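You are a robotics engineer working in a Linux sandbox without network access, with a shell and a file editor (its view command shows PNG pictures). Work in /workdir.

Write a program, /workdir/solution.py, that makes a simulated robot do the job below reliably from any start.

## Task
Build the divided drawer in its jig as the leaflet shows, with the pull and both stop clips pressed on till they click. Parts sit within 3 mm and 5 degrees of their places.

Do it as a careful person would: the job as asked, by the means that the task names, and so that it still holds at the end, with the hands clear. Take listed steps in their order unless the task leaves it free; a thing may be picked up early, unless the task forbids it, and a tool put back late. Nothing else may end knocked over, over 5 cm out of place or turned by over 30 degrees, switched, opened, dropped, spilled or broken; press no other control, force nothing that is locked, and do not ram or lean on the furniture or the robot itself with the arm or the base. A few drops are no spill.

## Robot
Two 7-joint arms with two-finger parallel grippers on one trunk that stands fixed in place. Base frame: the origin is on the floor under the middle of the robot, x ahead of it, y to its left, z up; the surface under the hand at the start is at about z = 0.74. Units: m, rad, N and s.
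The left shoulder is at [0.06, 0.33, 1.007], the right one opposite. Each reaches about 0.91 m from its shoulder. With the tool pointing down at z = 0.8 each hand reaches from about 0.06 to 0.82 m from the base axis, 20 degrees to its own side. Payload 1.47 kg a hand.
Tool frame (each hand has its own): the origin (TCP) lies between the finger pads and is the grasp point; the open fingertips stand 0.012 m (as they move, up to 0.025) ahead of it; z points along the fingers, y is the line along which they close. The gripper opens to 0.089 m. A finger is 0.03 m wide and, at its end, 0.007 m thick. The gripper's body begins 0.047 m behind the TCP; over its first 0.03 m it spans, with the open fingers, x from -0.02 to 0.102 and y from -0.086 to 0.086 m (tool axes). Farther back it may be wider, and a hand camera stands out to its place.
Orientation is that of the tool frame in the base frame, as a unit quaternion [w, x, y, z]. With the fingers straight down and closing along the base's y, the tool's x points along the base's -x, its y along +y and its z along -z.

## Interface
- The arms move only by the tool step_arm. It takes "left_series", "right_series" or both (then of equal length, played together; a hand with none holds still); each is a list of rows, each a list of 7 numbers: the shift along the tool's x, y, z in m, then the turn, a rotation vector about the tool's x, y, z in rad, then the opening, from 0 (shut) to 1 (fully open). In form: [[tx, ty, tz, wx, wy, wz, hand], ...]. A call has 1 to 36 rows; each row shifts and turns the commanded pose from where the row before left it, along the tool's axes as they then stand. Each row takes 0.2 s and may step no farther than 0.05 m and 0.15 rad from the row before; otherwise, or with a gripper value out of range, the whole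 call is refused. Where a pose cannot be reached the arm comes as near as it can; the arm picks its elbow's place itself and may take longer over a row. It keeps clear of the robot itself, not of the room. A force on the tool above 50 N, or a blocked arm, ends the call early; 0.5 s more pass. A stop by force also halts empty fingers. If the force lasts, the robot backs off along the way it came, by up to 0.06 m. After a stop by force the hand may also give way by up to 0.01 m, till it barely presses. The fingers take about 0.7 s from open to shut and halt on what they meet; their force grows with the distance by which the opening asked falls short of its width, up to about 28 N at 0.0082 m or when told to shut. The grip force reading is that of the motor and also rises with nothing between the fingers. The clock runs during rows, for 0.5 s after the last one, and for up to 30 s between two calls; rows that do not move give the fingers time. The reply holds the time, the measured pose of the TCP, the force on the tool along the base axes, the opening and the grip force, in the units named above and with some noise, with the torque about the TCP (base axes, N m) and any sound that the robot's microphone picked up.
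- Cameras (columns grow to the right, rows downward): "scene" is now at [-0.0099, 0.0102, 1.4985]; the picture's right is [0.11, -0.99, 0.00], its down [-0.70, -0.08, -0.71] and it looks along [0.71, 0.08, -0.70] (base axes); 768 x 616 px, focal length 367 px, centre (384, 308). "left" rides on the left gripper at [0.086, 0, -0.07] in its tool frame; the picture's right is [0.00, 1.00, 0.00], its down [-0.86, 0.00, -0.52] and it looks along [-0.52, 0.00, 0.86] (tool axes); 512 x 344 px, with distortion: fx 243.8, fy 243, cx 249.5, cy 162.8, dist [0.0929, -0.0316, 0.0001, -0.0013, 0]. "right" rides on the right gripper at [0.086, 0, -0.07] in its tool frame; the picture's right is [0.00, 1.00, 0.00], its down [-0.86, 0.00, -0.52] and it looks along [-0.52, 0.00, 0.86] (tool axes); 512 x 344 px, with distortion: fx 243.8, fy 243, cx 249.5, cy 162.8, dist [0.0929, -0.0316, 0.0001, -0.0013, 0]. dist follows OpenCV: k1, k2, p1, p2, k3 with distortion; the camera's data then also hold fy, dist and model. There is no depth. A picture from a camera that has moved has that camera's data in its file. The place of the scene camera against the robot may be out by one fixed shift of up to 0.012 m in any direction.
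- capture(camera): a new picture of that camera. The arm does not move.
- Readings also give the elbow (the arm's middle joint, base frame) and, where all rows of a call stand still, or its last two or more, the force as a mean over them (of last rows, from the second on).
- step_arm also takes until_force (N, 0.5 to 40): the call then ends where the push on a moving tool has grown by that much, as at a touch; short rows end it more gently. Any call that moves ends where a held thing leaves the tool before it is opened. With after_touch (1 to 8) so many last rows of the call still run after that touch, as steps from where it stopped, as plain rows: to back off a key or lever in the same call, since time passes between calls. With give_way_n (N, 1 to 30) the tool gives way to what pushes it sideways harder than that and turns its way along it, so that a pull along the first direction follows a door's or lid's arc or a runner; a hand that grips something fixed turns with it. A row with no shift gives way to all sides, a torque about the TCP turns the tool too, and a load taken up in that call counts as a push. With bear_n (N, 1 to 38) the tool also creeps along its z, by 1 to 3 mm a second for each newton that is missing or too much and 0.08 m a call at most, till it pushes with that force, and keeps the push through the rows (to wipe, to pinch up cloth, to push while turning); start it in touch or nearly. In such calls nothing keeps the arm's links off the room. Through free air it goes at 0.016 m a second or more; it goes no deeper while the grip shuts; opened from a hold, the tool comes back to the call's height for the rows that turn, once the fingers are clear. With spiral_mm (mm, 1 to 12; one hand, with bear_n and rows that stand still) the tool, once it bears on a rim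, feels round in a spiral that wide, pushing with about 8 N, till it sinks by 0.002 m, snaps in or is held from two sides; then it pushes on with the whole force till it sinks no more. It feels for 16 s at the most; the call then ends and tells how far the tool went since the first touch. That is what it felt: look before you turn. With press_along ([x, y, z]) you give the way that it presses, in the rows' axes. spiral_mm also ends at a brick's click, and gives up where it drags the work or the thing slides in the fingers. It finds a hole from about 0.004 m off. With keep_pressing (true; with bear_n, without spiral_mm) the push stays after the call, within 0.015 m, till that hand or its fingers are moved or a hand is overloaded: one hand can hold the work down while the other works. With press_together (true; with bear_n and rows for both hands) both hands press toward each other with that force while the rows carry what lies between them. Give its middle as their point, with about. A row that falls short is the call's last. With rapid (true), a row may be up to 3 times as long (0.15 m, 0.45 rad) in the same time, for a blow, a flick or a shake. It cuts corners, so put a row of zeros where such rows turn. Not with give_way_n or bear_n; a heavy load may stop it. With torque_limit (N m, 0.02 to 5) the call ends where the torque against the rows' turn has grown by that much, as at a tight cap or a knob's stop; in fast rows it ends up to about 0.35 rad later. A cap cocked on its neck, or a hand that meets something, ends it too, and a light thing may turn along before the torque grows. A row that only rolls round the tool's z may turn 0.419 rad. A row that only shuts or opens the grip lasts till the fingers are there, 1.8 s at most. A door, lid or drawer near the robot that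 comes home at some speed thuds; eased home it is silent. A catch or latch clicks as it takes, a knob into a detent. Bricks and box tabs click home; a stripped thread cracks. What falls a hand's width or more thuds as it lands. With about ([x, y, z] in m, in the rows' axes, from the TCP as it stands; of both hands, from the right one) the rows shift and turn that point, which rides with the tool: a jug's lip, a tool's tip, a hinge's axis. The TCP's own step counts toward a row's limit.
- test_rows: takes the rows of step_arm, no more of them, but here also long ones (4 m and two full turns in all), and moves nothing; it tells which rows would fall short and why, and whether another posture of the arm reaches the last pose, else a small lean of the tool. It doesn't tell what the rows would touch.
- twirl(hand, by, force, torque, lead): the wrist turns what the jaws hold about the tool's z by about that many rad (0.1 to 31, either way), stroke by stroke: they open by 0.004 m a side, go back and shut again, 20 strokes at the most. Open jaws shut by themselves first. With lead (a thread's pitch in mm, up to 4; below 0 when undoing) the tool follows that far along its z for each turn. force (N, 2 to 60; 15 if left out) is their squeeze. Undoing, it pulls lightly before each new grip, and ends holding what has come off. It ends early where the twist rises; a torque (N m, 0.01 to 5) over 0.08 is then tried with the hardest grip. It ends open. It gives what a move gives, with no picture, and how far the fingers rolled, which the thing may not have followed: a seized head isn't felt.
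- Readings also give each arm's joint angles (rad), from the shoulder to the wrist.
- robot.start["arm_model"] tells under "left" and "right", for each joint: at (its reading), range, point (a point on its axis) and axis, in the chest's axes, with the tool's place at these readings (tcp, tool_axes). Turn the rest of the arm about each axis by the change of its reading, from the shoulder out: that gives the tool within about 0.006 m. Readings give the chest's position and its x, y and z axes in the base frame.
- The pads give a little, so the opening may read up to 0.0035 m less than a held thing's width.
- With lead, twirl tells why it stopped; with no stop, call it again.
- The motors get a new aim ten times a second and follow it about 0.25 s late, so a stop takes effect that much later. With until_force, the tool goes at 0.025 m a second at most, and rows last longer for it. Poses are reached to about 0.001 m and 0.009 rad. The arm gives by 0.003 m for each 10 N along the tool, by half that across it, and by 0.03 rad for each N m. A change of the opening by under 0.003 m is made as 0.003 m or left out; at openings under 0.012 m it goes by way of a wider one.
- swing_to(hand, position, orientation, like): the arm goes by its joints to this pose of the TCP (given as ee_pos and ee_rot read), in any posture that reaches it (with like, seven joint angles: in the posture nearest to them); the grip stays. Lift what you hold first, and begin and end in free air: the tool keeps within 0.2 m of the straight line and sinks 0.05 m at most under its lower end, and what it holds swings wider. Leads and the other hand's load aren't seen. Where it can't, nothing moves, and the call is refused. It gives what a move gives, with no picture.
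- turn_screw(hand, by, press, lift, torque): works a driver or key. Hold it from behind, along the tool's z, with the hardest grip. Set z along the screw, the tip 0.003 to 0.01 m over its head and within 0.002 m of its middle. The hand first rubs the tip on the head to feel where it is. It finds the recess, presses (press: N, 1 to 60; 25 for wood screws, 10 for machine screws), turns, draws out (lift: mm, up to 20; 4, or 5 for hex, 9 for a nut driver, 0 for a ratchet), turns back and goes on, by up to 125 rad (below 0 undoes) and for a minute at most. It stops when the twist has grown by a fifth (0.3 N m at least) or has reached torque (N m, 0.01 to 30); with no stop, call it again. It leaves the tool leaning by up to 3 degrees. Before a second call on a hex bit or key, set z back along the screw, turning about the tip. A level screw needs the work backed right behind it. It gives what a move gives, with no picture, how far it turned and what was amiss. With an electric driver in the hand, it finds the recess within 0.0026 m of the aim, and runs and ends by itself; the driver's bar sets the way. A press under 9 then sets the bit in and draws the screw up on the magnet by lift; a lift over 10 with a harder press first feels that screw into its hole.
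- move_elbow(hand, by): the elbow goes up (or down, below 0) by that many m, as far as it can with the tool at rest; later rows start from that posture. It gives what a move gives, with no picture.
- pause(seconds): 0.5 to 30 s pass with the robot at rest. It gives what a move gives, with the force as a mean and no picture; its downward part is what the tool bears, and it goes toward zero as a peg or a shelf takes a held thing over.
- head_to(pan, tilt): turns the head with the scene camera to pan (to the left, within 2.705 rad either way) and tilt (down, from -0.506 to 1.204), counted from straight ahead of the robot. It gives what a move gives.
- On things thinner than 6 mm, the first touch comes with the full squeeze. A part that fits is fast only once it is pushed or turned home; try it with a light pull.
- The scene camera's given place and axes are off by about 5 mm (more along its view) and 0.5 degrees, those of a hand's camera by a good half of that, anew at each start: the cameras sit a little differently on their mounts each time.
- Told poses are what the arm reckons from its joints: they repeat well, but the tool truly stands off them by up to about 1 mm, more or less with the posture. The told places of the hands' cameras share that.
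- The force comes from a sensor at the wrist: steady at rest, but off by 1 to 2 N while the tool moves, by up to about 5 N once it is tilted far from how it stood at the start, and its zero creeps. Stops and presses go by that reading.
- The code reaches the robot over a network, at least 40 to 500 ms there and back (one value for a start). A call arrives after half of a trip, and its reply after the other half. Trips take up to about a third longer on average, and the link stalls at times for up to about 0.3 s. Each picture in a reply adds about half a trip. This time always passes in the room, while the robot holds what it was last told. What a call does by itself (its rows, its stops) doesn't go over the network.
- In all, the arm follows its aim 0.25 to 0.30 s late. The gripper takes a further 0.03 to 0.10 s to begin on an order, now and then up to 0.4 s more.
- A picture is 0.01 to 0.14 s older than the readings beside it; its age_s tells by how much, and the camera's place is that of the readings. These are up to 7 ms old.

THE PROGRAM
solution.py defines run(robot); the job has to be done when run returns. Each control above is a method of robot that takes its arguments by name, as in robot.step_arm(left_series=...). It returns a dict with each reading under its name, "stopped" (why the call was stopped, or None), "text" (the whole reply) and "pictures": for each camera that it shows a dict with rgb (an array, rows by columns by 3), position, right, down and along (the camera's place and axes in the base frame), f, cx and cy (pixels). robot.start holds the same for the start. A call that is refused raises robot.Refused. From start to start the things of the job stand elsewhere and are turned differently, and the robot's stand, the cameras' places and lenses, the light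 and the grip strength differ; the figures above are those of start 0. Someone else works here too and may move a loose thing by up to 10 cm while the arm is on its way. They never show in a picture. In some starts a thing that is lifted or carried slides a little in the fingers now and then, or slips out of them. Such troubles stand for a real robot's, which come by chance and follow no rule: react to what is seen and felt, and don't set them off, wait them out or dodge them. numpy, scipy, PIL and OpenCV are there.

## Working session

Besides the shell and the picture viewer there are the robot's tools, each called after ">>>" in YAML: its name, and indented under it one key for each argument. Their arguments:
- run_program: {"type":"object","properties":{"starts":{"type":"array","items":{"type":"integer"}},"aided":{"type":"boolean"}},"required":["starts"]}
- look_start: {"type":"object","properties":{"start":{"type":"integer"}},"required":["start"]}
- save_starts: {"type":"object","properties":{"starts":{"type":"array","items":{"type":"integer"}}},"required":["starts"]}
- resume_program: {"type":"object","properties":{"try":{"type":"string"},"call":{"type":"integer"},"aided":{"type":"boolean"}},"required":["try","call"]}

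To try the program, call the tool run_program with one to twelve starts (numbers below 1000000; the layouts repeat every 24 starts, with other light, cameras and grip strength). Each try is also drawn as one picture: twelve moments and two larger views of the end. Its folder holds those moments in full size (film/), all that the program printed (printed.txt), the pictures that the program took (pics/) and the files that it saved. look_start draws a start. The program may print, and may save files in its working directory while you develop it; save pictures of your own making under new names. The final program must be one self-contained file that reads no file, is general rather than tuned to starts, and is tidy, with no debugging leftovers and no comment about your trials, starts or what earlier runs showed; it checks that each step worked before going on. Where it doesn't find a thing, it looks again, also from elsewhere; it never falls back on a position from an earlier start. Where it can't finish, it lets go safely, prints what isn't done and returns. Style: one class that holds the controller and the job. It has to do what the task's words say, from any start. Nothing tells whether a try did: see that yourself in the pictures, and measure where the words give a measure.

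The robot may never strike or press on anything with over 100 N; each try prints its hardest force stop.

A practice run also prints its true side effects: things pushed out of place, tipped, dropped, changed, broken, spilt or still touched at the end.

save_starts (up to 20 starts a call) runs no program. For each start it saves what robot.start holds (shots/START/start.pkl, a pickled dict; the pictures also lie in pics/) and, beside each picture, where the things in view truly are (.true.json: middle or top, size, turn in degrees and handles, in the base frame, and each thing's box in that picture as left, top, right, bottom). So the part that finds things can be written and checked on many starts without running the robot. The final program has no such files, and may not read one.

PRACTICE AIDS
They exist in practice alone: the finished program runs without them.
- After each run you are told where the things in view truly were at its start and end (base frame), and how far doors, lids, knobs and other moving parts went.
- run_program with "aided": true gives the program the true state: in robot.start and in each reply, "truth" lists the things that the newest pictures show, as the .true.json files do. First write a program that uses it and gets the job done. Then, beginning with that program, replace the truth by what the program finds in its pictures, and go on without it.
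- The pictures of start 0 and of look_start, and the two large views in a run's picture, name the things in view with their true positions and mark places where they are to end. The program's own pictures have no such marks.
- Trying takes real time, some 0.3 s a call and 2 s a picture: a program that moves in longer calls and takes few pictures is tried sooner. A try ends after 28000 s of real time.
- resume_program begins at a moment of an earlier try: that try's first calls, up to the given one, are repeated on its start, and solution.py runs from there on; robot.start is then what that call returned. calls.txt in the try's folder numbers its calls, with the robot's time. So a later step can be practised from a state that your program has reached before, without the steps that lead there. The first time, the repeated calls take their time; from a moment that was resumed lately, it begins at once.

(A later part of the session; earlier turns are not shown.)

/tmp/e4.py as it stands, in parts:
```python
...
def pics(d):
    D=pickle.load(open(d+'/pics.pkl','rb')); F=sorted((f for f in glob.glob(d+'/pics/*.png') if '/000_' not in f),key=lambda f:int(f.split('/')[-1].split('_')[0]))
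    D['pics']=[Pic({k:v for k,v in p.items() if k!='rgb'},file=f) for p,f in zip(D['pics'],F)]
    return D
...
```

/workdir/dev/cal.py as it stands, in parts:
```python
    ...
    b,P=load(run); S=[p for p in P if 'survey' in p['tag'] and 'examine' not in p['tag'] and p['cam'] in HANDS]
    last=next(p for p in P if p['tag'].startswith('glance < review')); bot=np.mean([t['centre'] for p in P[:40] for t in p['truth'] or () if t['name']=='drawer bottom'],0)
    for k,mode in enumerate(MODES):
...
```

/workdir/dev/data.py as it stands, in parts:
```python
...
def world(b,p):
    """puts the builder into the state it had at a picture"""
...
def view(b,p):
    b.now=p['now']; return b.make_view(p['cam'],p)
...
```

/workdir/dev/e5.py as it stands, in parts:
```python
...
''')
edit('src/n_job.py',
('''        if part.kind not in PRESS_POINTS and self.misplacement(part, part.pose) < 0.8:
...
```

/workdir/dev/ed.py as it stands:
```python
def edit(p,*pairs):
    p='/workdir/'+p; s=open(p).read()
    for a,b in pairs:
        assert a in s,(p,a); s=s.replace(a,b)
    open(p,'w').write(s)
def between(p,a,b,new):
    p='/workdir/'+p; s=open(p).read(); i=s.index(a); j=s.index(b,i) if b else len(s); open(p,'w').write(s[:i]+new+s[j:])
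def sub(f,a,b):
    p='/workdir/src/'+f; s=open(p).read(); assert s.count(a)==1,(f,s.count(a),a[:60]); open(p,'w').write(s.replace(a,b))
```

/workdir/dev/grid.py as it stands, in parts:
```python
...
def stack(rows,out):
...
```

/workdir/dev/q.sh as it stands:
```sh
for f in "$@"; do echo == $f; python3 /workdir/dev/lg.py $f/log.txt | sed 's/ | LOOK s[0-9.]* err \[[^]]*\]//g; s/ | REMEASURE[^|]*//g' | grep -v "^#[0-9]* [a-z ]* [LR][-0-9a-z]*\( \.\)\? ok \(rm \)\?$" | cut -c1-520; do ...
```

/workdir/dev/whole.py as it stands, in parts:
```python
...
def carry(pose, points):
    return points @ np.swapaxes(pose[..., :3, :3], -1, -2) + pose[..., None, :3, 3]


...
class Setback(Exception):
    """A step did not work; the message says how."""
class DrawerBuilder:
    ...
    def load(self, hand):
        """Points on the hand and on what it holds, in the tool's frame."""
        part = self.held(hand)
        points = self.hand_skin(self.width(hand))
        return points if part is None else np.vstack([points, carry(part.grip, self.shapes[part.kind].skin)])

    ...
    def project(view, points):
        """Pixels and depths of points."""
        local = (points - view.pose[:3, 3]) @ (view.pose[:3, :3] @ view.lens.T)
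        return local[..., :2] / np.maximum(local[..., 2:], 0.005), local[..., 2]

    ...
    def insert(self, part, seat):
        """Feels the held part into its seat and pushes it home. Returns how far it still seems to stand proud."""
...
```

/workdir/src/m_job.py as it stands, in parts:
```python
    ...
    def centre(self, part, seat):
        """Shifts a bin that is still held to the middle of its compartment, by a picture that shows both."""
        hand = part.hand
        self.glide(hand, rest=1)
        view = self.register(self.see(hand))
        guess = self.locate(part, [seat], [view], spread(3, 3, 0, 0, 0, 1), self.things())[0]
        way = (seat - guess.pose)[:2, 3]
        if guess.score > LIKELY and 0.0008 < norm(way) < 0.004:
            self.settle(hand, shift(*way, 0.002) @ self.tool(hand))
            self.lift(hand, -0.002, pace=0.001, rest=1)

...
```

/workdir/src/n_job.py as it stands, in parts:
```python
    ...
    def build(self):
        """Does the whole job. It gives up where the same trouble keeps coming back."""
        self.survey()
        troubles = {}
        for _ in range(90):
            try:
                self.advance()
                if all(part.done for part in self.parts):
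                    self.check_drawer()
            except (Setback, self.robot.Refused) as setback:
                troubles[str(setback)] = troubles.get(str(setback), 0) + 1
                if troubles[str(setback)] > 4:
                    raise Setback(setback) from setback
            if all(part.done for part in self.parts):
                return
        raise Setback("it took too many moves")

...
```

>>> run_program:
  starts: [220,221,222,223,224,225]
  aided: true

```text
start 220: the program ran to its end; ended at 1581 s after 804 calls; force stops 0; side effects: none; picture: runs/027_start220/film.png
truly, at the start (base frame, m): drawer front middle [0.6, 0.445, 0.778], turned 0.0 degrees; drawer back middle [0.6, 0.395, 0.778], turned 0.0 degrees; drawer side middle [0.61, -0.238, 0.774], turned 0.0 degrees; short divider middle [0.605, 0.252, 0.765], turned 0.0 degrees; long divider middle [0.6, 0.345, 0.765], turned 0.0 degrees; drawer side middle [0.61, -0.285, 0.774], turned 0.0 degrees; short divider middle [0.605, -0.192, 0.765], turned 0.0 degrees; long divider middle [0.6, 0.298, 0.765], turned 0.0 degrees; drawer bin middle [0.841, -0.129, 0.762], turned 37.0 degrees; drawer bin middle [0.699, -0.466, 0.762], turned -86.0 degrees; drawer bin middle [0.842, -0.298, 0.762], turned -80.0 degrees; stop clip middle [0.455, -0.098, 0.75], turned -87.0 degrees; stop clip middle [0.468, -0.03, 0.75], turned 64.0 degrees; edge pull middle [0.455, -0.199, 0.747], turned -169.0 degrees; drawer bottom middle [0.61, 0.03, 0.747], turned -90.0 degrees
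truly, at the end (base frame, m): drawer front middle [0.513, 0.03, 0.781], turned -90.0 degrees; drawer back middle [0.707, 0.03, 0.781], turned -90.0 degrees; drawer side middle [0.611, 0.164, 0.784], turned 0.0 degrees; short divider middle [0.61, 0.074, 0.775], turned 0.0 degrees; long divider middle [0.642, 0.031, 0.775], turned -90.0 degrees; drawer side middle [0.611, -0.104, 0.784], turned -180.0 degrees; short divider middle [0.61, -0.014, 0.775], turned 0.0 degrees; long divider middle [0.58, 0.031, 0.775], turned -90.0 degrees; drawer bin middle [0.674, 0.118, 0.776], turned 90.0 degrees; drawer bin middle [0.673, 0.03, 0.776], turned -90.0 degrees; drawer bin middle [0.674, -0.058, 0.776], turned -90.0 degrees; stop clip middle [0.707, -0.06, 0.815], turned 90.0 degrees; stop clip middle [0.707, 0.12, 0.815], turned -90.0 degrees; edge pull middle [0.503, 0.03, 0.808], turned -90.0 degrees
built

start 221: the program ran to its end; ended at 2203 s after 955 calls; force stops 0; side effects: none; picture: runs/027_start221/film.png
truly, at the start (base frame, m): drawer front middle [0.65, 0.395, 0.778], turned 0.0 degrees; drawer back middle [0.65, 0.345, 0.778], turned 0.0 degrees; drawer side middle [0.66, -0.288, 0.774], turned 0.0 degrees; short divider middle [0.655, 0.202, 0.765], turned 0.0 degrees; long divider middle [0.65, 0.295, 0.765], turned 0.0 degrees; drawer side middle [0.66, -0.335, 0.774], turned 0.0 degrees; short divider middle [0.655, -0.242, 0.765], turned 0.0 degrees; long divider middle [0.647, 0.248, 0.765], turned 1.0 degrees; drawer bin middle [0.714, -0.537, 0.762], turned -20.0 degrees; drawer bin middle [0.492, -0.247, 0.762], turned 45.0 degrees; drawer bin middle [0.73, -0.425, 0.762], turned 143.0 degrees; stop clip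 middle [0.463, -0.362, 0.75], turned 40.0 degrees; stop clip middle [0.514, -0.142, 0.75], turned -139.0 degrees; edge pull middle [0.843, -0.408, 0.747], turned -157.0 degrees; drawer bottom middle [0.66, -0.02, 0.747], turned -90.0 degrees
truly, at the end (base frame, m): drawer front middle [0.564, -0.02, 0.781], turned -90.0 degrees; drawer back middle [0.757, -0.02, 0.781], turned -90.0 degrees; drawer side middle [0.66, 0.114, 0.784], turned 0.0 degrees; short divider middle [0.661, 0.024, 0.775], turned 0.0 degrees; long divider middle [0.692, -0.019, 0.775], turned -90.0 degrees; drawer side middle [0.66, -0.154, 0.784], turned 180.0 degrees; short divider middle [0.661, -0.064, 0.775], turned 0.0 degrees; long divider middle [0.63, -0.02, 0.775], turned -90.0 degrees; drawer bin middle [0.723, 0.068, 0.776], turned -90.0 degrees; drawer bin middle [0.722, -0.02, 0.776], turned 90.0 degrees; drawer bin middle [0.724, -0.107, 0.776], turned 90.0 degrees; stop clip middle [0.757, -0.11, 0.815], turned -90.0 degrees; stop clip middle [0.757, 0.07, 0.815], turned 90.0 degrees; edge pull middle [0.554, -0.02, 0.808], turned -90.0 degrees
built

start 222: the program ran to its end; ended at 1994 s after 949 calls; force stops 0; side effects: none; picture: runs/027_start222/film.png
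truly, at the start (base frame, m): drawer front middle [0.5, 0.395, 0.778], turned 0.0 degrees; drawer back middle [0.5, 0.345, 0.778], turned 0.0 degrees; drawer side middle [0.51, -0.288, 0.774], turned 0.0 degrees; short divider middle [0.505, 0.202, 0.765], turned 0.0 degrees; long divider middle [0.499, 0.295, 0.765], turned 1.0 degrees; drawer side middle [0.51, -0.335, 0.774], turned 0.0 degrees; short divider middle [0.505, -0.242, 0.765], turned 0.0 degrees; long divider middle [0.5, 0.248, 0.765], turned 0.0 degrees; drawer bin middle [0.756, -0.243, 0.762], turned 135.0 degrees; drawer bin middle [0.85, -0.391, 0.762], turned 150.0 degrees; drawer bin middle [0.353, -0.349, 0.762], turned 99.0 degrees; stop clip middle [0.661, -0.433, 0.75], turned -168.0 degrees; stop clip middle [0.31, -0.144, 0.75], turned -21.0 degrees; edge pull middle [0.361, -0.241, 0.747], turned 177.0 degrees; drawer bottom middle [0.51, -0.02, 0.747], turned -90.0 degrees
truly, at the end (base frame, m): drawer front middle [0.413, -0.021, 0.781], turned -90.0 degrees; drawer back middle [0.607, -0.02, 0.781], turned -90.0 degrees; drawer side middle [0.51, 0.114, 0.784], turned 0.0 degrees; short divider middle [0.51, 0.023, 0.775], turned 0.0 degrees; long divider middle [0.479, -0.021, 0.775], turned -90.0 degrees; drawer side middle [0.51, -0.154, 0.784], turned -180.0 degrees; short divider middle [0.51, -0.065, 0.775], turned 0.0 degrees; long divider middle [0.541, -0.021, 0.775], turned -90.0 degrees; drawer bin middle [0.572, 0.067, 0.776], turned -90.0 degrees; drawer bin middle [0.574, -0.021, 0.776], turned 90.0 degrees; drawer bin middle [0.574, -0.11, 0.776], turned 90.0 degrees; stop clip middle [0.607, -0.11, 0.815], turned 90.0 degrees; stop clip middle [0.607, 0.07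, 0.815], turned -90.0 degrees; edge pull middle [0.403, -0.021, 0.808], turned -90.0 degrees
built

start 223: the program ran to its end; ended at 1645 s after 732 calls; force stops 0; side effects: none; picture: runs/027_start223/film.png
truly, at the start (base frame, m): drawer front middle [0.45, 0.445, 0.778], turned 0.0 degrees; drawer back middle [0.45, 0.395, 0.778], turned 0.0 degrees; drawer side middle [0.46, -0.238, 0.774], turned 0.0 degrees; short divider middle [0.455, 0.252, 0.765], turned 0.0 degrees; long divider middle [0.45, 0.345, 0.765], turned 0.0 degrees; drawer side middle [0.46, -0.285, 0.774], turned 0.0 degrees; short divider middle [0.455, -0.192, 0.765], turned 0.0 degrees; long divider middle [0.45, 0.298, 0.765], turned 0.0 degrees; drawer bin middle [0.653, -0.367, 0.762], turned 79.0 degrees; drawer bin middle [0.301, -0.402, 0.762], turned -17.0 degrees; drawer bin middle [0.496, -0.373, 0.762], turned -94.0 degrees; stop clip middle [0.417, -0.406, 0.75], turned -36.0 degrees; stop clip middle [0.328, -0.202, 0.75], turned 79.0 degrees; edge pull middle [0.49, -0.52, 0.747], turned 156.0 degrees; drawer bottom middle [0.46, 0.03, 0.747], turned -90.0 degrees; drawer leaflet middle [0.731, -0.065, 0.873], turned -81.0 degrees
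truly, at the end (base frame, m): drawer front middle [0.363, 0.03, 0.781], turned -90.0 degrees; drawer back middle [0.557, 0.03, 0.781], turned -90.0 degrees; drawer side middle [0.46, 0.164, 0.784], turned 0.0 degrees; short divider middle [0.46, 0.074, 0.775], turned 0.0 degrees; long divider middle [0.491, 0.03, 0.775], turned -90.0 degrees; drawer side middle [0.46, -0.104, 0.784], turned 180.0 degrees; short divider middle [0.46, -0.014, 0.775], turned 0.0 degrees; long divider middle [0.429, 0.031, 0.775], turned -90.0 degrees; drawer bin middle [0.523, 0.118, 0.776], turned 90.0 degrees; drawer bin middle [0.523, 0.03, 0.776], turned 90.0 degrees; drawer bin middle [0.523, -0.058, 0.776], turned -90.0 degrees; stop clip middle [0.557, -0.06, 0.815], turned -90.0 degrees; stop clip middle [0.557, 0.12, 0.815], turned -90.0 degrees; edge pull middle [0.354, 0.03, 0.808], turned -90.0 degrees
built

start 224: the program ran to its end; ended at 1502 s after 743 calls; force stops 0; side effects: none; picture: runs/027_start224/film.png
truly, at the start (base frame, m): drawer front middle [0.7, 0.495, 0.778], turned 0.0 degrees; drawer back middle [0.7, 0.445, 0.778], turned 0.0 degrees; drawer side middle [0.71, -0.188, 0.774], turned 0.0 degrees; short divider middle [0.705, 0.302, 0.765], turned 0.0 degrees; long divider middle [0.7, 0.395, 0.765], turned 0.0 degrees; drawer side middle [0.71, -0.235, 0.774], turned 0.0 degrees; short divider middle [0.705, -0.142, 0.765], turned 0.0 degrees; long divider middle [0.7, 0.348, 0.765], turned 0.0 degrees; drawer bin middle [0.898, -0.359, 0.762], turned -57.0 degrees; drawer bin middle [0.551, -0.144, 0.762], turned 79.0 degrees; drawer bin middle [0.659, -0.342, 0.762], turned 14.0 degrees; stop clip middle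 [0.857, -0.08, 0.75], turned -169.0 degrees; stop clip middle [0.621, -0.419, 0.75], turned -83.0 degrees; edge pull middle [0.543, -0.337, 0.747], turned -65.0 degrees
truly, at the end (base frame, m): drawer front middle [0.613, 0.08, 0.781], turned -90.0 degrees; drawer back middle [0.807, 0.08, 0.781], turned -90.0 degrees; drawer side middle [0.71, 0.214, 0.784], turned 0.0 degrees; short divider middle [0.711, 0.124, 0.775], turned 0.0 degrees; long divider middle [0.741, 0.081, 0.775], turned -90.0 degrees; drawer side middle [0.71, -0.054, 0.784], turned -180.0 degrees; short divider middle [0.71, 0.036, 0.775], turned 0.0 degrees; long divider middle [0.679, 0.081, 0.775], turned -90.0 degrees; drawer bin middle [0.774, 0.168, 0.776], turned 90.0 degrees; drawer bin middle [0.772, 0.08, 0.776], turned 90.0 degrees; drawer bin middle [0.772, -0.008, 0.776], turned 90.0 degrees; stop clip middle [0.807, 0.17, 0.815], turned 90.0 degrees; stop clip middle [0.807, -0.01, 0.815], turned -90.0 degrees; edge pull middle [0.603, 0.08, 0.808], turned -90.0 degrees
built

start 225: the program ran to its end; ended at 1612 s after 814 calls; force stops 0; side effects: none; picture: runs/027_start225/film.png
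truly, at the start (base frame, m): drawer front middle [0.7, 0.345, 0.778], turned 0.0 degrees; drawer back middle [0.7, 0.295, 0.778], turned 0.0 degrees; drawer side middle [0.71, -0.338, 0.774], turned 0.0 degrees; short divider middle [0.705, 0.152, 0.765], turned 0.0 degrees; long divider middle [0.7, 0.245, 0.765], turned 0.0 degrees; drawer side middle [0.71, -0.385, 0.774], turned 0.0 degrees; short divider middle [0.705, -0.292, 0.765], turned 0.0 degrees; long divider middle [0.7, 0.198, 0.765], turned 0.0 degrees; drawer bin middle [0.893, -0.326, 0.762], turned 84.0 degrees; drawer bin middle [0.55, -0.373, 0.762], turned 175.0 degrees; drawer bin middle [0.908, -0.484, 0.762], turned -143.0 degrees; stop clip middle [0.683, -0.253, 0.75], turned 79.0 degrees; edge pull middle [0.55, -0.56, 0.747], turned -161.0 degrees; drawer bottom middle [0.71, -0.07, 0.747], turned -90.0 degrees
truly, at the end (base frame, m): drawer front middle [0.613, -0.07, 0.781], turned -90.0 degrees; drawer back middle [0.807, -0.07, 0.781], turned -90.0 degrees; drawer side middle [0.71, 0.064, 0.784], turned 0.0 degrees; short divider middle [0.71, -0.026, 0.775], turned 0.0 degrees; long divider middle [0.741, -0.069, 0.775], turned -90.0 degrees; drawer side middle [0.71, -0.204, 0.784], turned -180.0 degrees; short divider middle [0.711, -0.114, 0.775], turned 0.0 degrees; long divider middle [0.679, -0.069, 0.775], turned -90.0 degrees; drawer bin middle [0.772, 0.019, 0.776], turned 90.0 degrees; drawer bin middle [0.773, -0.069, 0.776], turned -90.0 degrees; drawer bin middle [0.772, -0.157, 0.776], turned -90.0 degrees; stop clip middle [0.807, -0.16, 0.815], turned 90.0 degrees; stop clip middle [0.807, 0.02, 0.815], turned 90.0 degrees; edge pull middle [0.603, -0.07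, 0.808], turned -90.0 degrees
built
```

```bash
cd /workdir; for s in 220 221 222 223 224 225; do echo == $s; grep -E "SURVEY|SETBACK|FAIL" runs/027_start$s/log.txt | cut -c1-160; grep -E "^(CENTRE|SEATED).*bin" runs/027_start$s/log.txt | head -6 | sed 's/ at \[.*| / /; s/yaw.*//' | cut -c1-200; done
```

```text
== 220
SURVEY jig [610.6  31.  740. ] 0.0 t272
CENTRE green bin score 0.57 seen off [ 1.6 -0.1] truth-est [ 1.2 -0.8  0.3] 
SEATED green bin score 2.00 mis 0.31 truth-est [ 1.2 -0.8  0.3] 
CENTRE yellow bin score 0.81 seen off [1.9 0.7] truth-est [ 1.2 -0.1  0.3] 
SEATED yellow bin score 1.87 mis 0.14 truth-est [ 0.2 -1.1  0.3] 
CENTRE blue bin score 0.96 seen off [2.1 0.2] truth-est [ 2.1 -0.4  0.3] 
SEATED blue bin score 2.29 mis 0.31 truth-est [ 1.1 -1.4  0.3] 
== 221
SURVEY jig [660.6 -19.4 740. ] -0.1 t406
SETBACK the green bin does not sit right
SETBACK the pull slipped out of the fingers
SETBACK the left clip slipped out of the fingers
SETBACK the right clip slipped out of the fingers
CENTRE green bin score 0.80 seen off [ 2.2 -0.1] truth-est [ 2.  -0.1  0.3] 
SEATED green bin score 2.00 mis 0.16 truth-est [-0.  -0.1  0.3] 
CENTRE yellow bin score 0.91 seen off [2.3 0.2] truth-est [ 2.2 -0.4  0.3] 
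SEATED yellow bin score 2.38 mis 0.21 truth-est [-0.8 -0.4  0.3] 
CENTRE blue bin score 0.56 seen off [1.1 0.3] truth-est [2.4 0.3 0.3] 
SEATED blue bin score 1.74 mis 0.31 truth-est [1.4 0.3 0.3] 
== 222
SURVEY jig [511.1 -21.2 740. ] 0.1 t279
SETBACK the left clip slipped out of the fingers
CENTRE green bin score 1.46 seen off [-0.8 -0.9] truth-est [-2.1 -0.6  0.3] 
SEATED green bin score 2.81 mis 0.22 truth-est [-1.1  0.4  0.3] 
CENTRE yellow bin score 0.54 seen off [ 0.7 -0.2] truth-est [0.7 0.1 0.3] 
SEATED yellow bin score 1.81 mis 0.30 truth-est [0.7 0.1 0.3] 
CENTRE blue bin score 0.48 seen off [ 0.8 -1.4] truth-est [ 0.5 -1.2  0.3] 
SEATED blue bin score 1.99 mis 0.40 truth-est [ 0.5 -1.2  0.3] 
== 223
SURVEY jig [459.8  29.  740. ] -0.1 t333
SETBACK the right clip slipped out of the fingers
CENTRE green bin score 0.61 seen off [ 0.7 -0.4] truth-est [0.8 1.5 0.3] 
SEATED green bin score 1.91 mis 0.15 truth-est [0.8 1.5 0.3] 
CENTRE yellow bin score 1.20 seen off [-2.5 -0.9] truth-est [-2.   0.2  0.3] 
SEATED yellow bin score 2.68 mis 0.51 truth-est [1.  0.2 0.3] 
CENTRE blue bin score 0.58 seen off [ 1.2 -0.4] truth-est [ 1.2 -0.1  0.3] 
SEATED blue bin score 1.81 mis 0.33 truth-est [ 1.2 -0.1  0.3] 
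== 224
SURVEY jig [710.   80.2 740. ] -0.0 t266
CENTRE green bin score 0.77 seen off [1.7 0.3] truth-est [1.8 0.2 0.3] 
SEATED green bin score 2.02 mis 0.27 truth-est [1.8 0.2 0.3] 
CENTRE yellow bin score 0.95 seen off [1.5 0.3] truth-est [ 1.8 -0.1  0.3] 
SEATED yellow bin score 2.71 mis 0.31 truth-est [-0.2 -0.1  0.3] 
CENTRE blue bin score 0.90 seen off [1.7 1.3] truth-est [1.9 0.6 0.3] 
SEATED blue bin score 2.38 mis 0.10 truth-est [-0.1 -0.4  0.3] 
== 225
SURVEY jig [711.  -69.7 740. ] 0.1 t294
CENTRE green bin score 1.56 seen off [1.8 0.8] truth-est [0.9 1.9 0.3] 
SEATED green bin score 2.61 mis 0.13 truth-est [-1.1  0.9  0.3] 
CENTRE yellow bin score 0.92 seen off [1.8 0.4] truth-est [1.8 0.6 0.3] 
SEATED yellow bin score 2.24 mis 0.14 truth-est [-0.2 -0.4  0.3] 
CENTRE blue bin score 0.84 seen off [0.7 0.8] truth-est [-0.4  0.3  0.3] 
SEATED blue bin score 2.29 mis 0.30 truth-est [-1.4 -0.7  0.3] 
```

```bash
cd /workdir && sed -i 's/if guess.score > LIKELY and 0.0008 < norm(way)/if guess.score > FAINT and 0.0008 < norm(way)/' src/m_job.py && sh dev/q.sh runs/027_start221 runs/027_start222 runs/027_start223; grep -n -B22 "green bin does not sit right" runs/027_start221/log.txt | cut -c1-220
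```

```text
== runs/027_start221
| ID? pull p30 s0.19 [552 -18 756] y-89 t4 err [ 290. -390. -9.] t0 | ID? pull p33 s-0.14 [667 -15 759] y-83 t1 err [ 176. -393. -12.] t0 
SURVEY jig [660.6 -19.4 740] -0.1 t406 
#259 right side R0 . | SEATED right side score 0.79 mis 0.11 truth-est [-0.3 -0.6 -0.2] yaw -180.0 tilt 0 t726 
#344 far long divider L10 | HELD slide [-0 -0 0] [-0 -2 0] err [-0.9 -0.1 0.2] tilt 0 ok 
#372 near long divider L0 | HELD slide [-0 0 2] [-0 -1 0] err [-0.2 -0.3 2.1] tilt 0 ok 
#402 green bin R20 . | SB green bin does not sit right | id p96 [724 70 776] y90 t0 
#550 pull R30>30w42@-140,-235 
#577 pull R0 | #590 stopped in row 6 (right hand): the held thing left the tool; the comma | SB pull slipped out of the fingers | id p127 [519 -227 747] y-91 t0 ok ok ok | SEATED right side score 0.71 mis 0.22 truth-est [0.7 -0.6 -0.2] yaw -180.0 tilt 0 t1469 ok ok ok ok ok ok ok 
#661 left clip L-39>60w24@-172,-107 tilt119>20>0 
#670 left clip R59>-40w24@-171,-158 tilt119>20>0 | #686 stopped in row 4 (right hand): the held thing left the tool; the comma | SB left clip slipped out of the fingers | id p145 [506 -208 752] y-65 t90 ok ok ok | SEATED right side score 0.68 mis 0.16 truth-est [0.7 0.4 -0.2] yaw -180.0 tilt 0 t1696 ok ok ok ok ok ok ok ok 
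#721 left clip R-40>50w23@-151,-247 tilt90>0>0 
#799 right clip R-34>65w24@-141,-374 tilt119>20>0 | id p164 [520 -379 754] y-180 t0 
#830 right clip R10 | #843 stopped in row 13 (right hand): the held thing left the tool; the comm | SB right clip slipped out of the fingers | id p171 [523 -386 754] y-162 t0 ok ok ok | SEATED right side score 0.71 mis 0.43 truth-est [-0.3 -0.6 -0.2] yaw 180.0 tilt 0 t2037 ok ok ok ok ok ok ok ok ok 
#876 right clip R10 . . ok ok ok ok | SEATED right side score 0.68 mis 0.22 truth-est [-0.3 -0.6 -0.2] yaw 180.0 tilt 0 t2188 ok ok ok ok ok ok ok ok ok ok | BUILT t2188
== runs/027_start222

SURVEY jig [511.1 -21.2 740] 0.1 t279 
#111 back L0 . | HELD slide [-1.1 -0.9 -0.9] [0 2.7 0] err [-1.7 0.4 -0.3] tilt 2 | SEATED back score 1.07 mis 0.33 truth-est [-2.1 1 -0] yaw -90.0 tilt 0 t413 
#224 right side R0 . . . . . ok 
#393 far long divider L0 | HELD slide [0 -0 3.5] [0 1 0] err [-1.4 1.2 3.1] tilt 0 ok 
#421 near long divider L0 | HELD slide [0 0 5.5] [0 -1.5 0] err [-0.8 0.3 1.3] tilt 1 ok 
#490 yellow bin R30>30w50@151,-247 
#574 pull L0 . | HELD slide [0 0 4] [0 -1 0] err [-1.1 -0.5 0.1] tilt 1 . ok 
#671 left clip L0>0w24@-188,-120 tilt119>119>119 | id p122 [321 -142 750] y-90 t119 
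#703 left clip L0>0w24@-129,-219 tilt119>119>119 | id p128 [382 -241 750] y-30 t119 
#736 left clip R59>-40w24@-110,-232 tilt119>20>0 | id p134 [390 -246 754] y-120 t0 
#766 left clip L0 | #781 stopped in row 36 (left hand): the held thing left the tool; the comma | SB left clip slipped out of the fingers | id p141 [362 76 754] y-89 t0 ok ok ok | SEATED right side score 0.61 mis 0.47 truth-est [-0.4 0.2 -0.2] yaw 180.0 tilt 0 t1708 ok ok ok ok ok ok | SEATED blue bin score 2.69 mis 1.09 truth-est [0.5 -1.2 0.3] yaw 90.0 tilt 0 t1708 ok 
#854 right clip R59>-40w24@152,-390 tilt119>20>0 | id p157 [656 -425 754] y150 t0 
#883 right clip R0 . ok ok ok ok | SEATED right side score 0.74 mis 0.12 truth-est [-1.4 1.2 -0.2] yaw -180.0 tilt 0 t1982 ok ok ok ok ok ok | SEATED blue bin score 2.55 mis 1.13 truth-est [0.5 -1.2 0.3] yaw 90.0 tilt 0 t1982 ok ok ok | BUILT t1982
== runs/027_start223
| ID? yellow bin p18 s1.66 [301 -403 762] y162 t0 err [-20. -96. 0.] t0 | ID? pull p24 s0.64 [268 -499 747] y76 t0 err [222. -21. 0.] t0 
SURVEY jig [459.8 29 740] -0.1 t333 F:question 
#328 near long divider L0 | HELD slide [-0 0 3] [0 0 -0] err [-0.6 1.6 2.6] tilt 0 ok 
#356 green bin R0 | HELD slide [0 -0 3.5] [0 0 -0] err [ 0.5 0.2 -0.2] tilt 0 ok 
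#387 yellow bin R0 | HELD slide [0 -0 8] [-0 -1 -0] err [-1.9 0.2 0.8] tilt 2 ok 
#494 left clip R-39>55w24@-121,-254 tilt119>25>0 | id p118 [340 -212 754] y-0 t0 
#524 left clip L0 | HELD slide [-0 -0 1.5] [0 -0.5 -0] err [-0.4 0.9 -0.2] tilt 0 ok 
#565 right clip R0>0w24@-40,-438 tilt119>119>119 | id p130 [419 -410 750] y-30 t119 
#595 right clip R54>-40w24@-23,-450 tilt119>25>0 | id p136 [428 -417 754] y-120 t0 
#624 right clip R0 | #637 stopped in row 10 (right hand): the held thing left the tool; the comm | SB right clip slipped out of the fingers | id p143 [468 -344 754] y78 t0 ok ok ok | SEATED right side score 0.68 mis 0.18 truth-est [1.5 1 -0.2] yaw 180.0 tilt 0 t1514 ok ok ok ok ok ok ok ok ok 
#669 right clip R0 . ok ok ok ok | SEATED right side score 0.68 mis 0.19 truth-est [0.5 1 -0.2] yaw 180.0 tilt 0 t1631 ok ok ok ok ok ok ok ok | SEATED left clip score 1.54 mis 0.58 truth-est [0 2.2 0] yaw -90.0 tilt 0 t1631 ok | BUILT t1631
487-416 step_ r 36 t1017 [503.3 -22.4 816.1] F [ 0.1  0.1 -0.6] w4.0 
488-417 step_ r 33 t1025 [720.2  69.  880.9] F [ 0.2  0.6 -0.4] w4.0 
489-418 step_ r 2 t1026 [721.1  69.  879.7] F [ 0.2  0.6 -0.5] w4.0 
490-419 pic 94 right look_at_held:green bin < insert:green bin < seat:green bin rss600 00:14:37
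491-HELD green bin slide [0. 0. 0.] [-0. -0.  0.] at [724.  69. 855.] yaw 90.1 tilt 0.1 | truth-est [0.7 0.  0.8] yaw -90.0 tilt 0
492-420 step_ r 4 t1030 [720.4  68.5 864.6] F [-0.3  0.3 -0.6] w4.0 
493-421 step_ r 3 t1031 [719.7  68.5 865.8] F [-0.3  0.3 -1.1] w4.0 
494-422 step_ r 14 t1035 [720.1  68.8 852.1] F [ 0.2  0.3 -0.2] w4.0 {'until_force': 3} T [-6.  3. -1.]
495-423 step_ r 20 t1040 [720.6  69.6 804.8] F [-0.3  0.5  0.5] w4.0 {'until_force': 8} STOP:touch T [-8. -2. -3.]
496-424 step_ r 3 t1042 [720.6  69.6 804.9] F [-0.2  0.5 -0.2] w18.2 
497-425 step_ r 5 t1044 [719.6  68.9 840. ] F [ 0.2  0.7 -0.1] w18.2 
498-426 step_ r 3 t1046 [729.   67.2 840.2] F [-0.1  0.4  0.1] w0.0 
499-427 step_ r 3 t1047 [729.   67.1 840.2] F [-0.3  0.4  0.1] w0.0 
500-428 step_ r 3 t1049 [728.8  68.3 840. ] F [-0.2  0.1 -0.1] w0.0 
501-429 step_ r 7 t1051 [728.9  68.5 830.3] F [-0.1  0.1  0.2] w0.0 {'until_force': 4} STOP:touch T [-3.  0.  0.]
502-430 step_ r 3 t1053 [728.8  68.6 830.2] F [ 0.1 -0.6  3.1] w0.0 
503-431 step_ r 3 t1054 [729.8  68.5 830.4] F [-2.6 -2.3  6.2] w0.0 
504-432 step_ r 3 t1056 [730.   68.5 830.4] F [-3.8 -3.   8.3] w0.0 
505-433 step_ r 5 t1058 [729.1  68.6 840. ] F [ 0.   0.5 -0.3] w0.0 
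506-434 step_ r 3 t1059 [724.5  66.3 873.4] F [-0.1  0.5 -0.6] w0.0 
507-435 step_ r 3 t1061 [724.9  66.3 873.5] F [-0.   0.4 -0.3] w60.1 
508-FORGET green bin by seat
509:SETBACK the green bin does not sit right
```

```bash
cd /workdir && ls shots/3 shots/3/pics | head -20; python3 - <<'E'
import json,glob,numpy as np,cv2
T=[]
for st in range(24):
    j=json.load(open(glob.glob(f'shots/{st}/pics/*scene.true.json')[0]))
    L=j if isinstance(j,list) else j.get('things',j)
    t=[x for x in L if 'leaflet' in x['name']]
    if not t: continue
    t=t[0]; box=[v for k,v in t.items() if 'box' in k][0]
    im=cv2.imread(glob.glob(f'shots/{st}/pics/*scene.png')[0]); l,tp,r,b=[int(round(v)) for v in box]
    c=cv2.resize(im[max(tp,0):b,max(l,0):r],(400,280),interpolation=cv2.INTER_CUBIC); cv2.putText(c,str(st),(3,20),0,.7,(0,0,255),2); T.append(c)
print(len(T))
while len(T)%4: T.append(T[0]*0)
cv2.imwrite('dev/a.png',np.vstack([np.hstack(T[i:i+4]) for i in range(0,len(T),4)]))
E
```

```text
shots/3:
pics
start.pkl

shots/3/pics:
000_left.json
000_left.png
000_left.true.json
000_right.json
000_right.png
000_right.true.json
000_scene.json
000_scene.png
000_scene.true.json
6
```

View /workdir/dev/a.png

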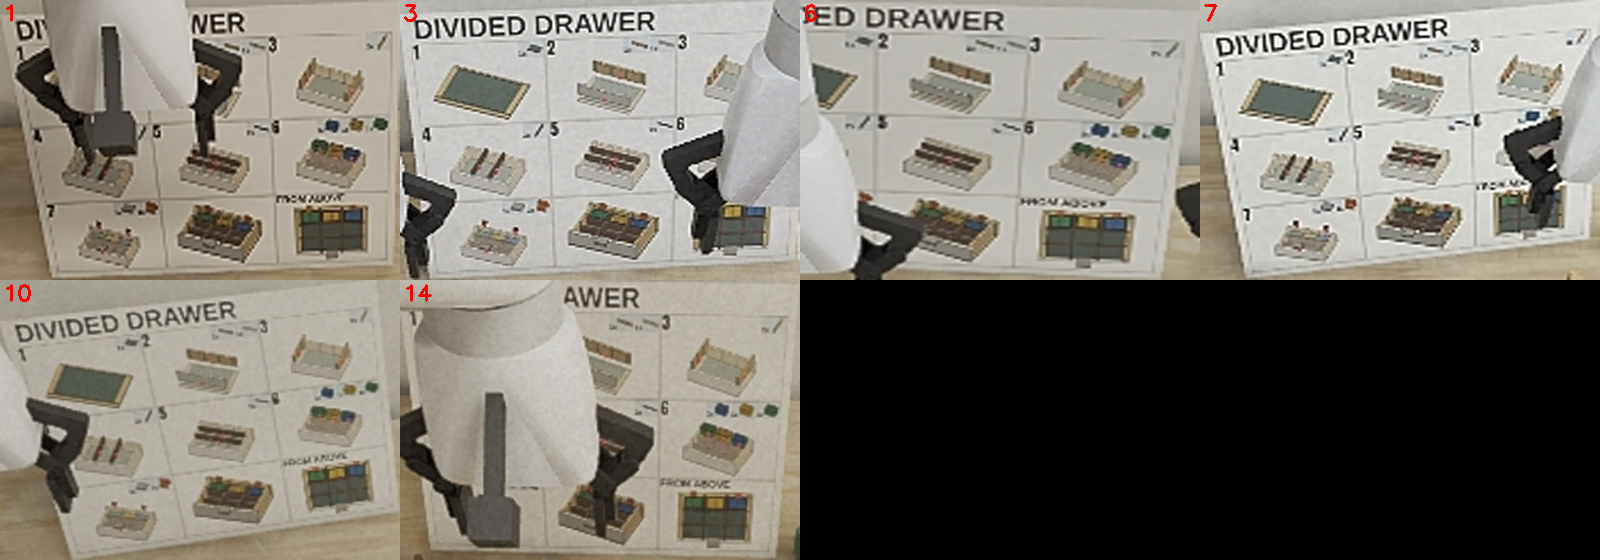

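```bash
cd /workdir/dev && sed -n 1,40p data.py | cut -c1-260; cat > /tmp/leaf.py <<'E'
import sys; sys.path.insert(0,'/workdir/dev')
from data import *
T={}
for d in sorted(glob.glob('/workdir/runs/0[12]*_start*/pics.pkl'),reverse=True):
    a,st=d.split('/')[-2].split('_start'); lay=int(st)%24
    if lay in T: continue
    try:
        b,P=load(f'{int(a)}:{st}'); p=next(p for p in P if p['tag'].startswith('glance < review')); world(b,p); v=view(b,p)
    except Exception as e: continue
    L=next(w[2] for w in p['world'] if w[1]=='leaflet')
    if L is None: continue
    g=np.stack(np.meshgrid(np.linspace(-.21,.21,330),0,np.linspace(.3,0,236),indexing='ij'),-1)[:,0].transpose(1,0,2)
    c=cv2.remap(v.image,np.float32(b.project(v,carry(L,g))[0]),None,cv2.INTER_CUBIC).clip(0,255).astype(np.uint8)[...,::-1].copy(); cv2.putText(c,str(lay),(290,20),0,.7,(0,0,255),2); T[lay]=c
print(sorted(T)); T=[T[k] for k in sorted(T)]
while len(T)%6: T.append(T[0]*0)
cv2.imwrite('/workdir/dev/a.png',np.vstack([np.hstack(T[i:i+6]) for i in range(0,len(T),6)]))
E
python3 /tmp/leaf.py
```

```text
import sys; sys.path.insert(0,'/workdir/dev')
from harness import *
import plan_test as PT, pl
from PIL import Image
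np.set_printoptions(precision=2,suppress=True,linewidth=200)
class FR: Refused=KeyError
S0=pickle.load(open('/workdir/shots/0/start.pkl','rb')); r0=FR(); r0.start=S0; N0=shift(.0862,0,-.0695); N0[:3,:3]=Rotation.from_matrix(np.transpose([[0,1,0],[-.8561,0,-.5168],[-.5168,0,.8561]])).as_matrix(); NOM=dict(left=N0,right=N0)
def load(run):
    """run: '16:2' -> builder, pictures"""
    a,st=run.split(':'); d=pl.pics(f'/workdir/runs/{int(a):03d}_start{st}')
    r=FR(); r.start=dict(d['start']); P=d['pics']
    r.start['pictures']=S0['pictures']
    b=DrawerBuilder(r)
    b.cameras=NOM
    for p in P:
        if p['cam'] in HANDS:
            T=b.camera_pose(p)@inv(N0); x,y,z,w=Rotation.from_matrix(T[:3,:3]).as_quat(); p['now']={**p['now'],p['cam']+'_ee_pos':T[:3,3],p['cam']+'_ee_rot':[w,x,y,z]}
    if os.path.exists('/workdir/dev/mounts.pkl'):
        M=pickle.load(open('/workdir/dev/mounts.pkl','rb'))
        for h in HANDS+('scene',): b.mounts[h]=M.get((run,h),np.eye(4))
    return b,P
def world(b,p):
    """puts the builder into the state it had at a picture"""
    b.now=p['now']; b.fixtures=[]
    for n,k,T,h,g in p['world']:
        q=next((q for q in b.parts if q.name==n),None)
        if q: q.pose,q.hand,q.grip=T,h,g; q.seen,q.stood,q.done=p.get('extra',{}).get(n,(None,None,False))
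        else:
            f=b.add_fixture(k,T)
            if k=='jig': b.jig=f
            if k=='bench': b.bench=f
    g=np.array([(x,y) for x in np.arange(-.22,.3,.01) for y in np.arange(-.6,.6,.01)]); b.bare=np.c_[g+b.jig.pose[:2,3],np.full(len(g),.1)]; b.bare_tree=cKDTree(b.bare[:,:2])
def save(ims,cols,f='/workdir/dev/a.png'):
    h=max(i.shape[0] for i in ims); w=max(i.shape[1] for i in ims); rows=-(-len(ims)//cols)
    o=np.zeros((rows*h,cols*w,3),np.uint8)
    for k,i in enumerate(ims):
        i=np.clip(i,0,255).astype(np.uint8); i=i if i.ndim==3 else np.dstack([i]*3)
        o[k//cols*h:k//cols*h+i.shape[0],k%cols*w:k%cols*w+i.shape[1]]=i
    Image.fromarray(o).save(f)
R16=['16:%d'%k for k in (2,4,8,11,13,19,20,21)]; R15=['15:9','15:18','15:3']
[0, 1, 2, 3, 4, 5, 6, 7, 8, 9, 10, 12, 13, 14, 15, 16, 17, 18, 19, 20, 21, 22, 23]
```

View /workdir/dev/a.png

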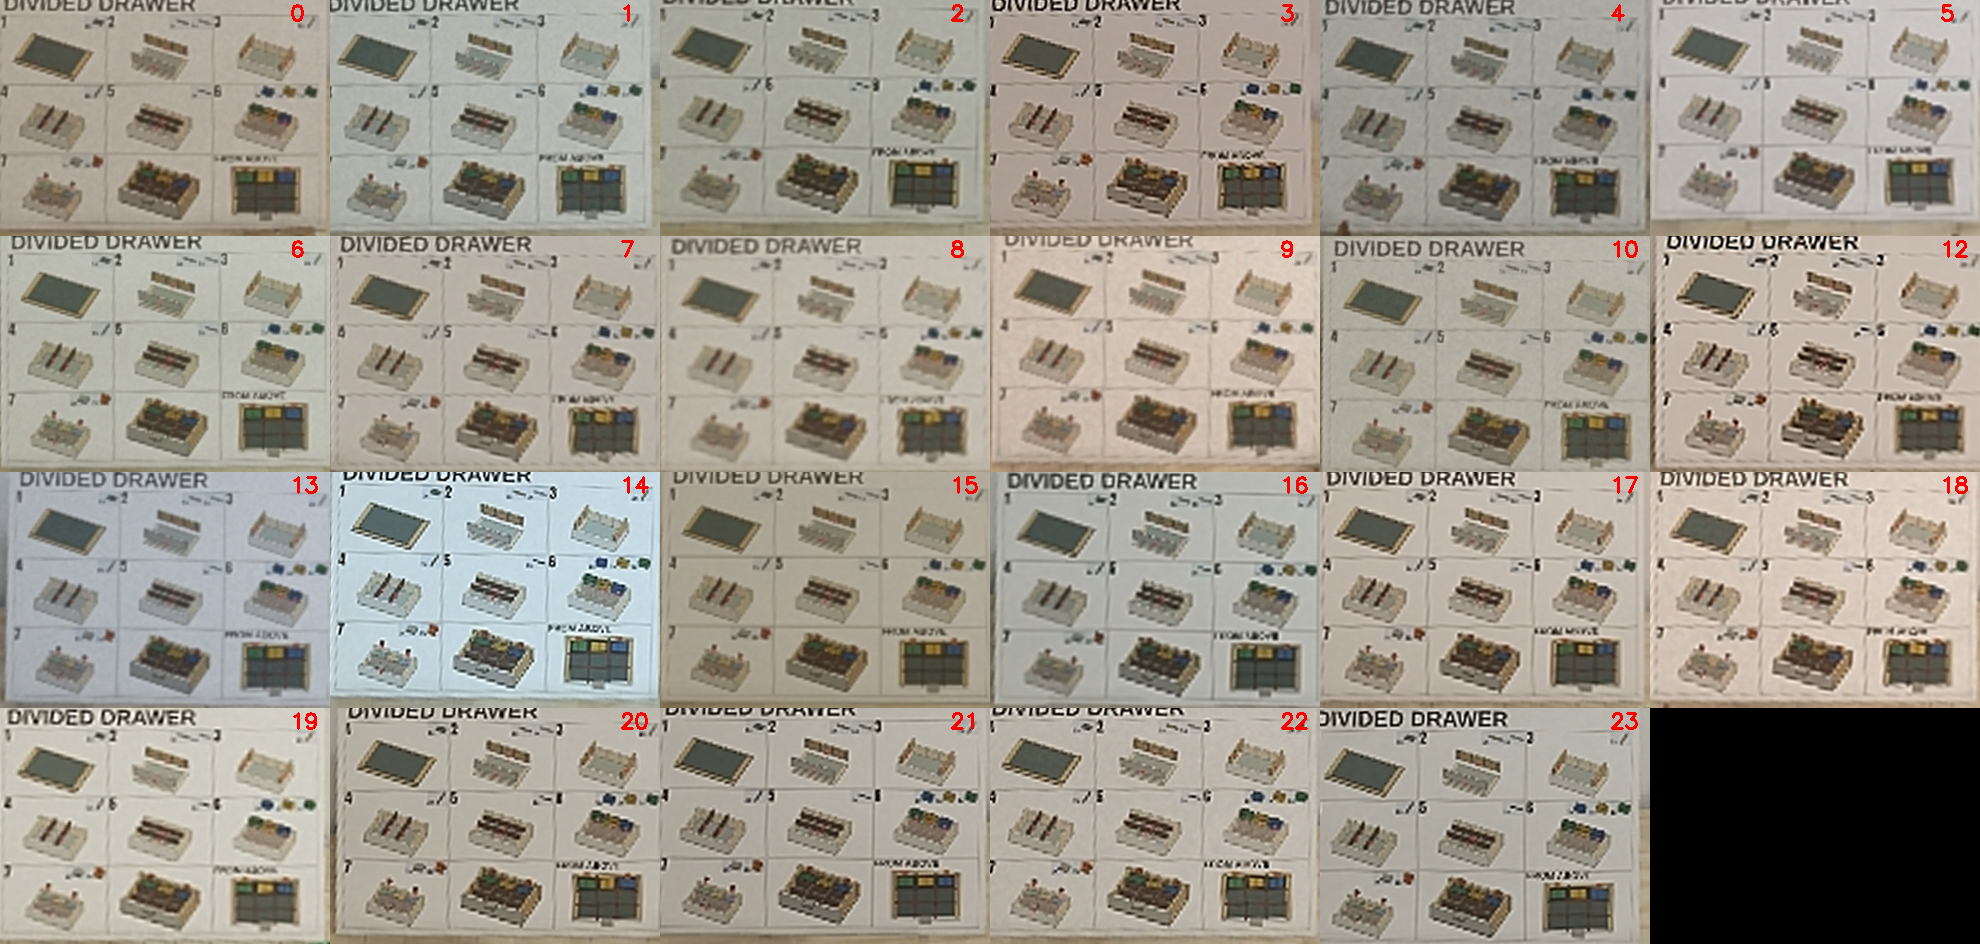

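```bash
cd /workdir && python3 - <<'E'
import sys; sys.path.insert(0,'dev')
from ed import *
sub('n_job.py','''                    raise Setback(setback) from setback
''','''                    raise Setback(setback) from setback
                print(f"Trying again, because {setback}.")
''')
E
sh dev/final.sh && cp -r src src_028 && cp solution.py dev/final_028.py && grep -nE "open\(|pickle|truth|dbg|import " solution.py; grep -n "#" solution.py | cut -c1-150; sed -n '/def build/,$p' solution.py; cat dev/r.py | head -30
```

```text
  2199  14957 127982 solution.py
7:import itertools
8:from contextlib import suppress
9:from types import SimpleNamespace as Record
11:import cv2
12:import numpy as np
13:from numpy.linalg import inv, norm
14:from scipy import ndimage
15:from scipy.spatial import cKDTree
16:from scipy.spatial.transform import Rotation
24:# How well a shape's outline may match the pictures.
27:# Boxes are (x from, x to, y from, y to, z from, z to) and count for both signs of x.
28:# A shape is its solid boxes less its hollow ones.
55:# Roll and pitch (degrees) at which parts can lie on the bench, the upright way first.
61:# The leaflet's steps: name, shape, colour, place in the jig (mm, mm, mm, degrees), and how far
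62:# the part has to go down (mm) from where it first meets the others.
80:# Colours against the bench's, as logarithms: red over green, blue over green and brightness; the direction
81:# (degrees) in which the first two vary most; and how much they vary along it, across it and in brightness.
96:# The outline of a finger as its camera sees it: edges from the middle of the pad's end, anticlockwise.
101:# What lies behind the fingers, in the tool's frame: palm, body, wrist, plug, camera and its stalk.
200:    # ------------------------------------------------------------------ readings
217:    # ------------------------------------------------------------------ shapes and room
322:    # ------------------------------------------------------------------ kinematics
387:    # ------------------------------------------------------------------ motion
610:    # ------------------------------------------------------------------ planning
680:        # Each kind: facing, spare opening, depths (mm), leans, offsets (mm), skews, and whether it suits the drawer.
1049:    # ------------------------------------------------------------------ cameras
1163:    # ------------------------------------------------------------------ fitting shapes to pictures
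1324:    # ------------------------------------------------------------------ getting to know the bench
1475:    # ------------------------------------------------------------------ finding parts
1809:    # ------------------------------------------------------------------ handling parts
2057:    # ------------------------------------------------------------------ the job
    def build(self):
        """Does the whole job. It gives up where the same trouble keeps coming back."""
        self.survey()
        troubles = {}
        for _ in range(90):
            try:
                self.advance()
                if all(part.done for part in self.parts):
                    self.check_drawer()
            except (Setback, self.robot.Refused) as setback:
                troubles[str(setback)] = troubles.get(str(setback), 0) + 1
                if troubles[str(setback)] > 4:
                    raise Setback(setback) from setback
                print(f"Trying again, because {setback}.")
            if all(part.done for part in self.parts):
                return
        raise Setback("it took too many moves")

    def stand_clear(self):
        """Sets down what the hands still hold, and draws them back."""
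        for hand in HANDS:
            with suppress(Setback, self.robot.Refused):
                if self.held(hand):
                    self.put_aside(self.held(hand))
            with suppress(Setback, self.robot.Refused):
                if self.held(hand):
                    self.lift(hand, -0.3, pace=0.004, until_force=3)
                    self.let_go(self.held(hand), None)
                self.park(hand)


def run(robot):
    builder = DrawerBuilder(robot)
    try:
        builder.build()
    except Exception as trouble:
        missing = ", ".join(part.name for part in builder.parts if not part.done)
        print(f"Not finished, because {trouble}. Not fitted: {missing}.")
    else:
        print("The drawer is built.")
    builder.stand_clear()
"""python3 dev/r.py 22:201 from to cols scale [cams] -> dev/a.png (by call number)"""
import sys,glob; sys.path.insert(0,'/workdir/dev')
from mont import *
r=sys.argv[1].split(':'); d=sorted(glob.glob('/workdir/runs/%03d_start%s'%(int(r[0]),r[1])))[0]
F=sorted(glob.glob(d+'/pics/*.png'),key=lambda f:int(f.split('/')[-1].split('_')[0]))
n=lambda f:int(f.split('/')[-1].split('_')[0])
if ',' in sys.argv[2]: F=[f for f in F if str(n(f)) in sys.argv[2].split(',')]
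else: F=[f for f in F if int(sys.argv[2])<=n(f)<=int(sys.argv[3])]
def im(f):
    i=Image.open(f).convert('RGB')
    return i.crop((130,130,642,474)) if 'scene' in f else i
mont([im(f) for f in F],int(sys.argv[4]),'/workdir/dev/a.png',float(sys.argv[5]),[f.split('/')[-1][:-4] for f in F])
```

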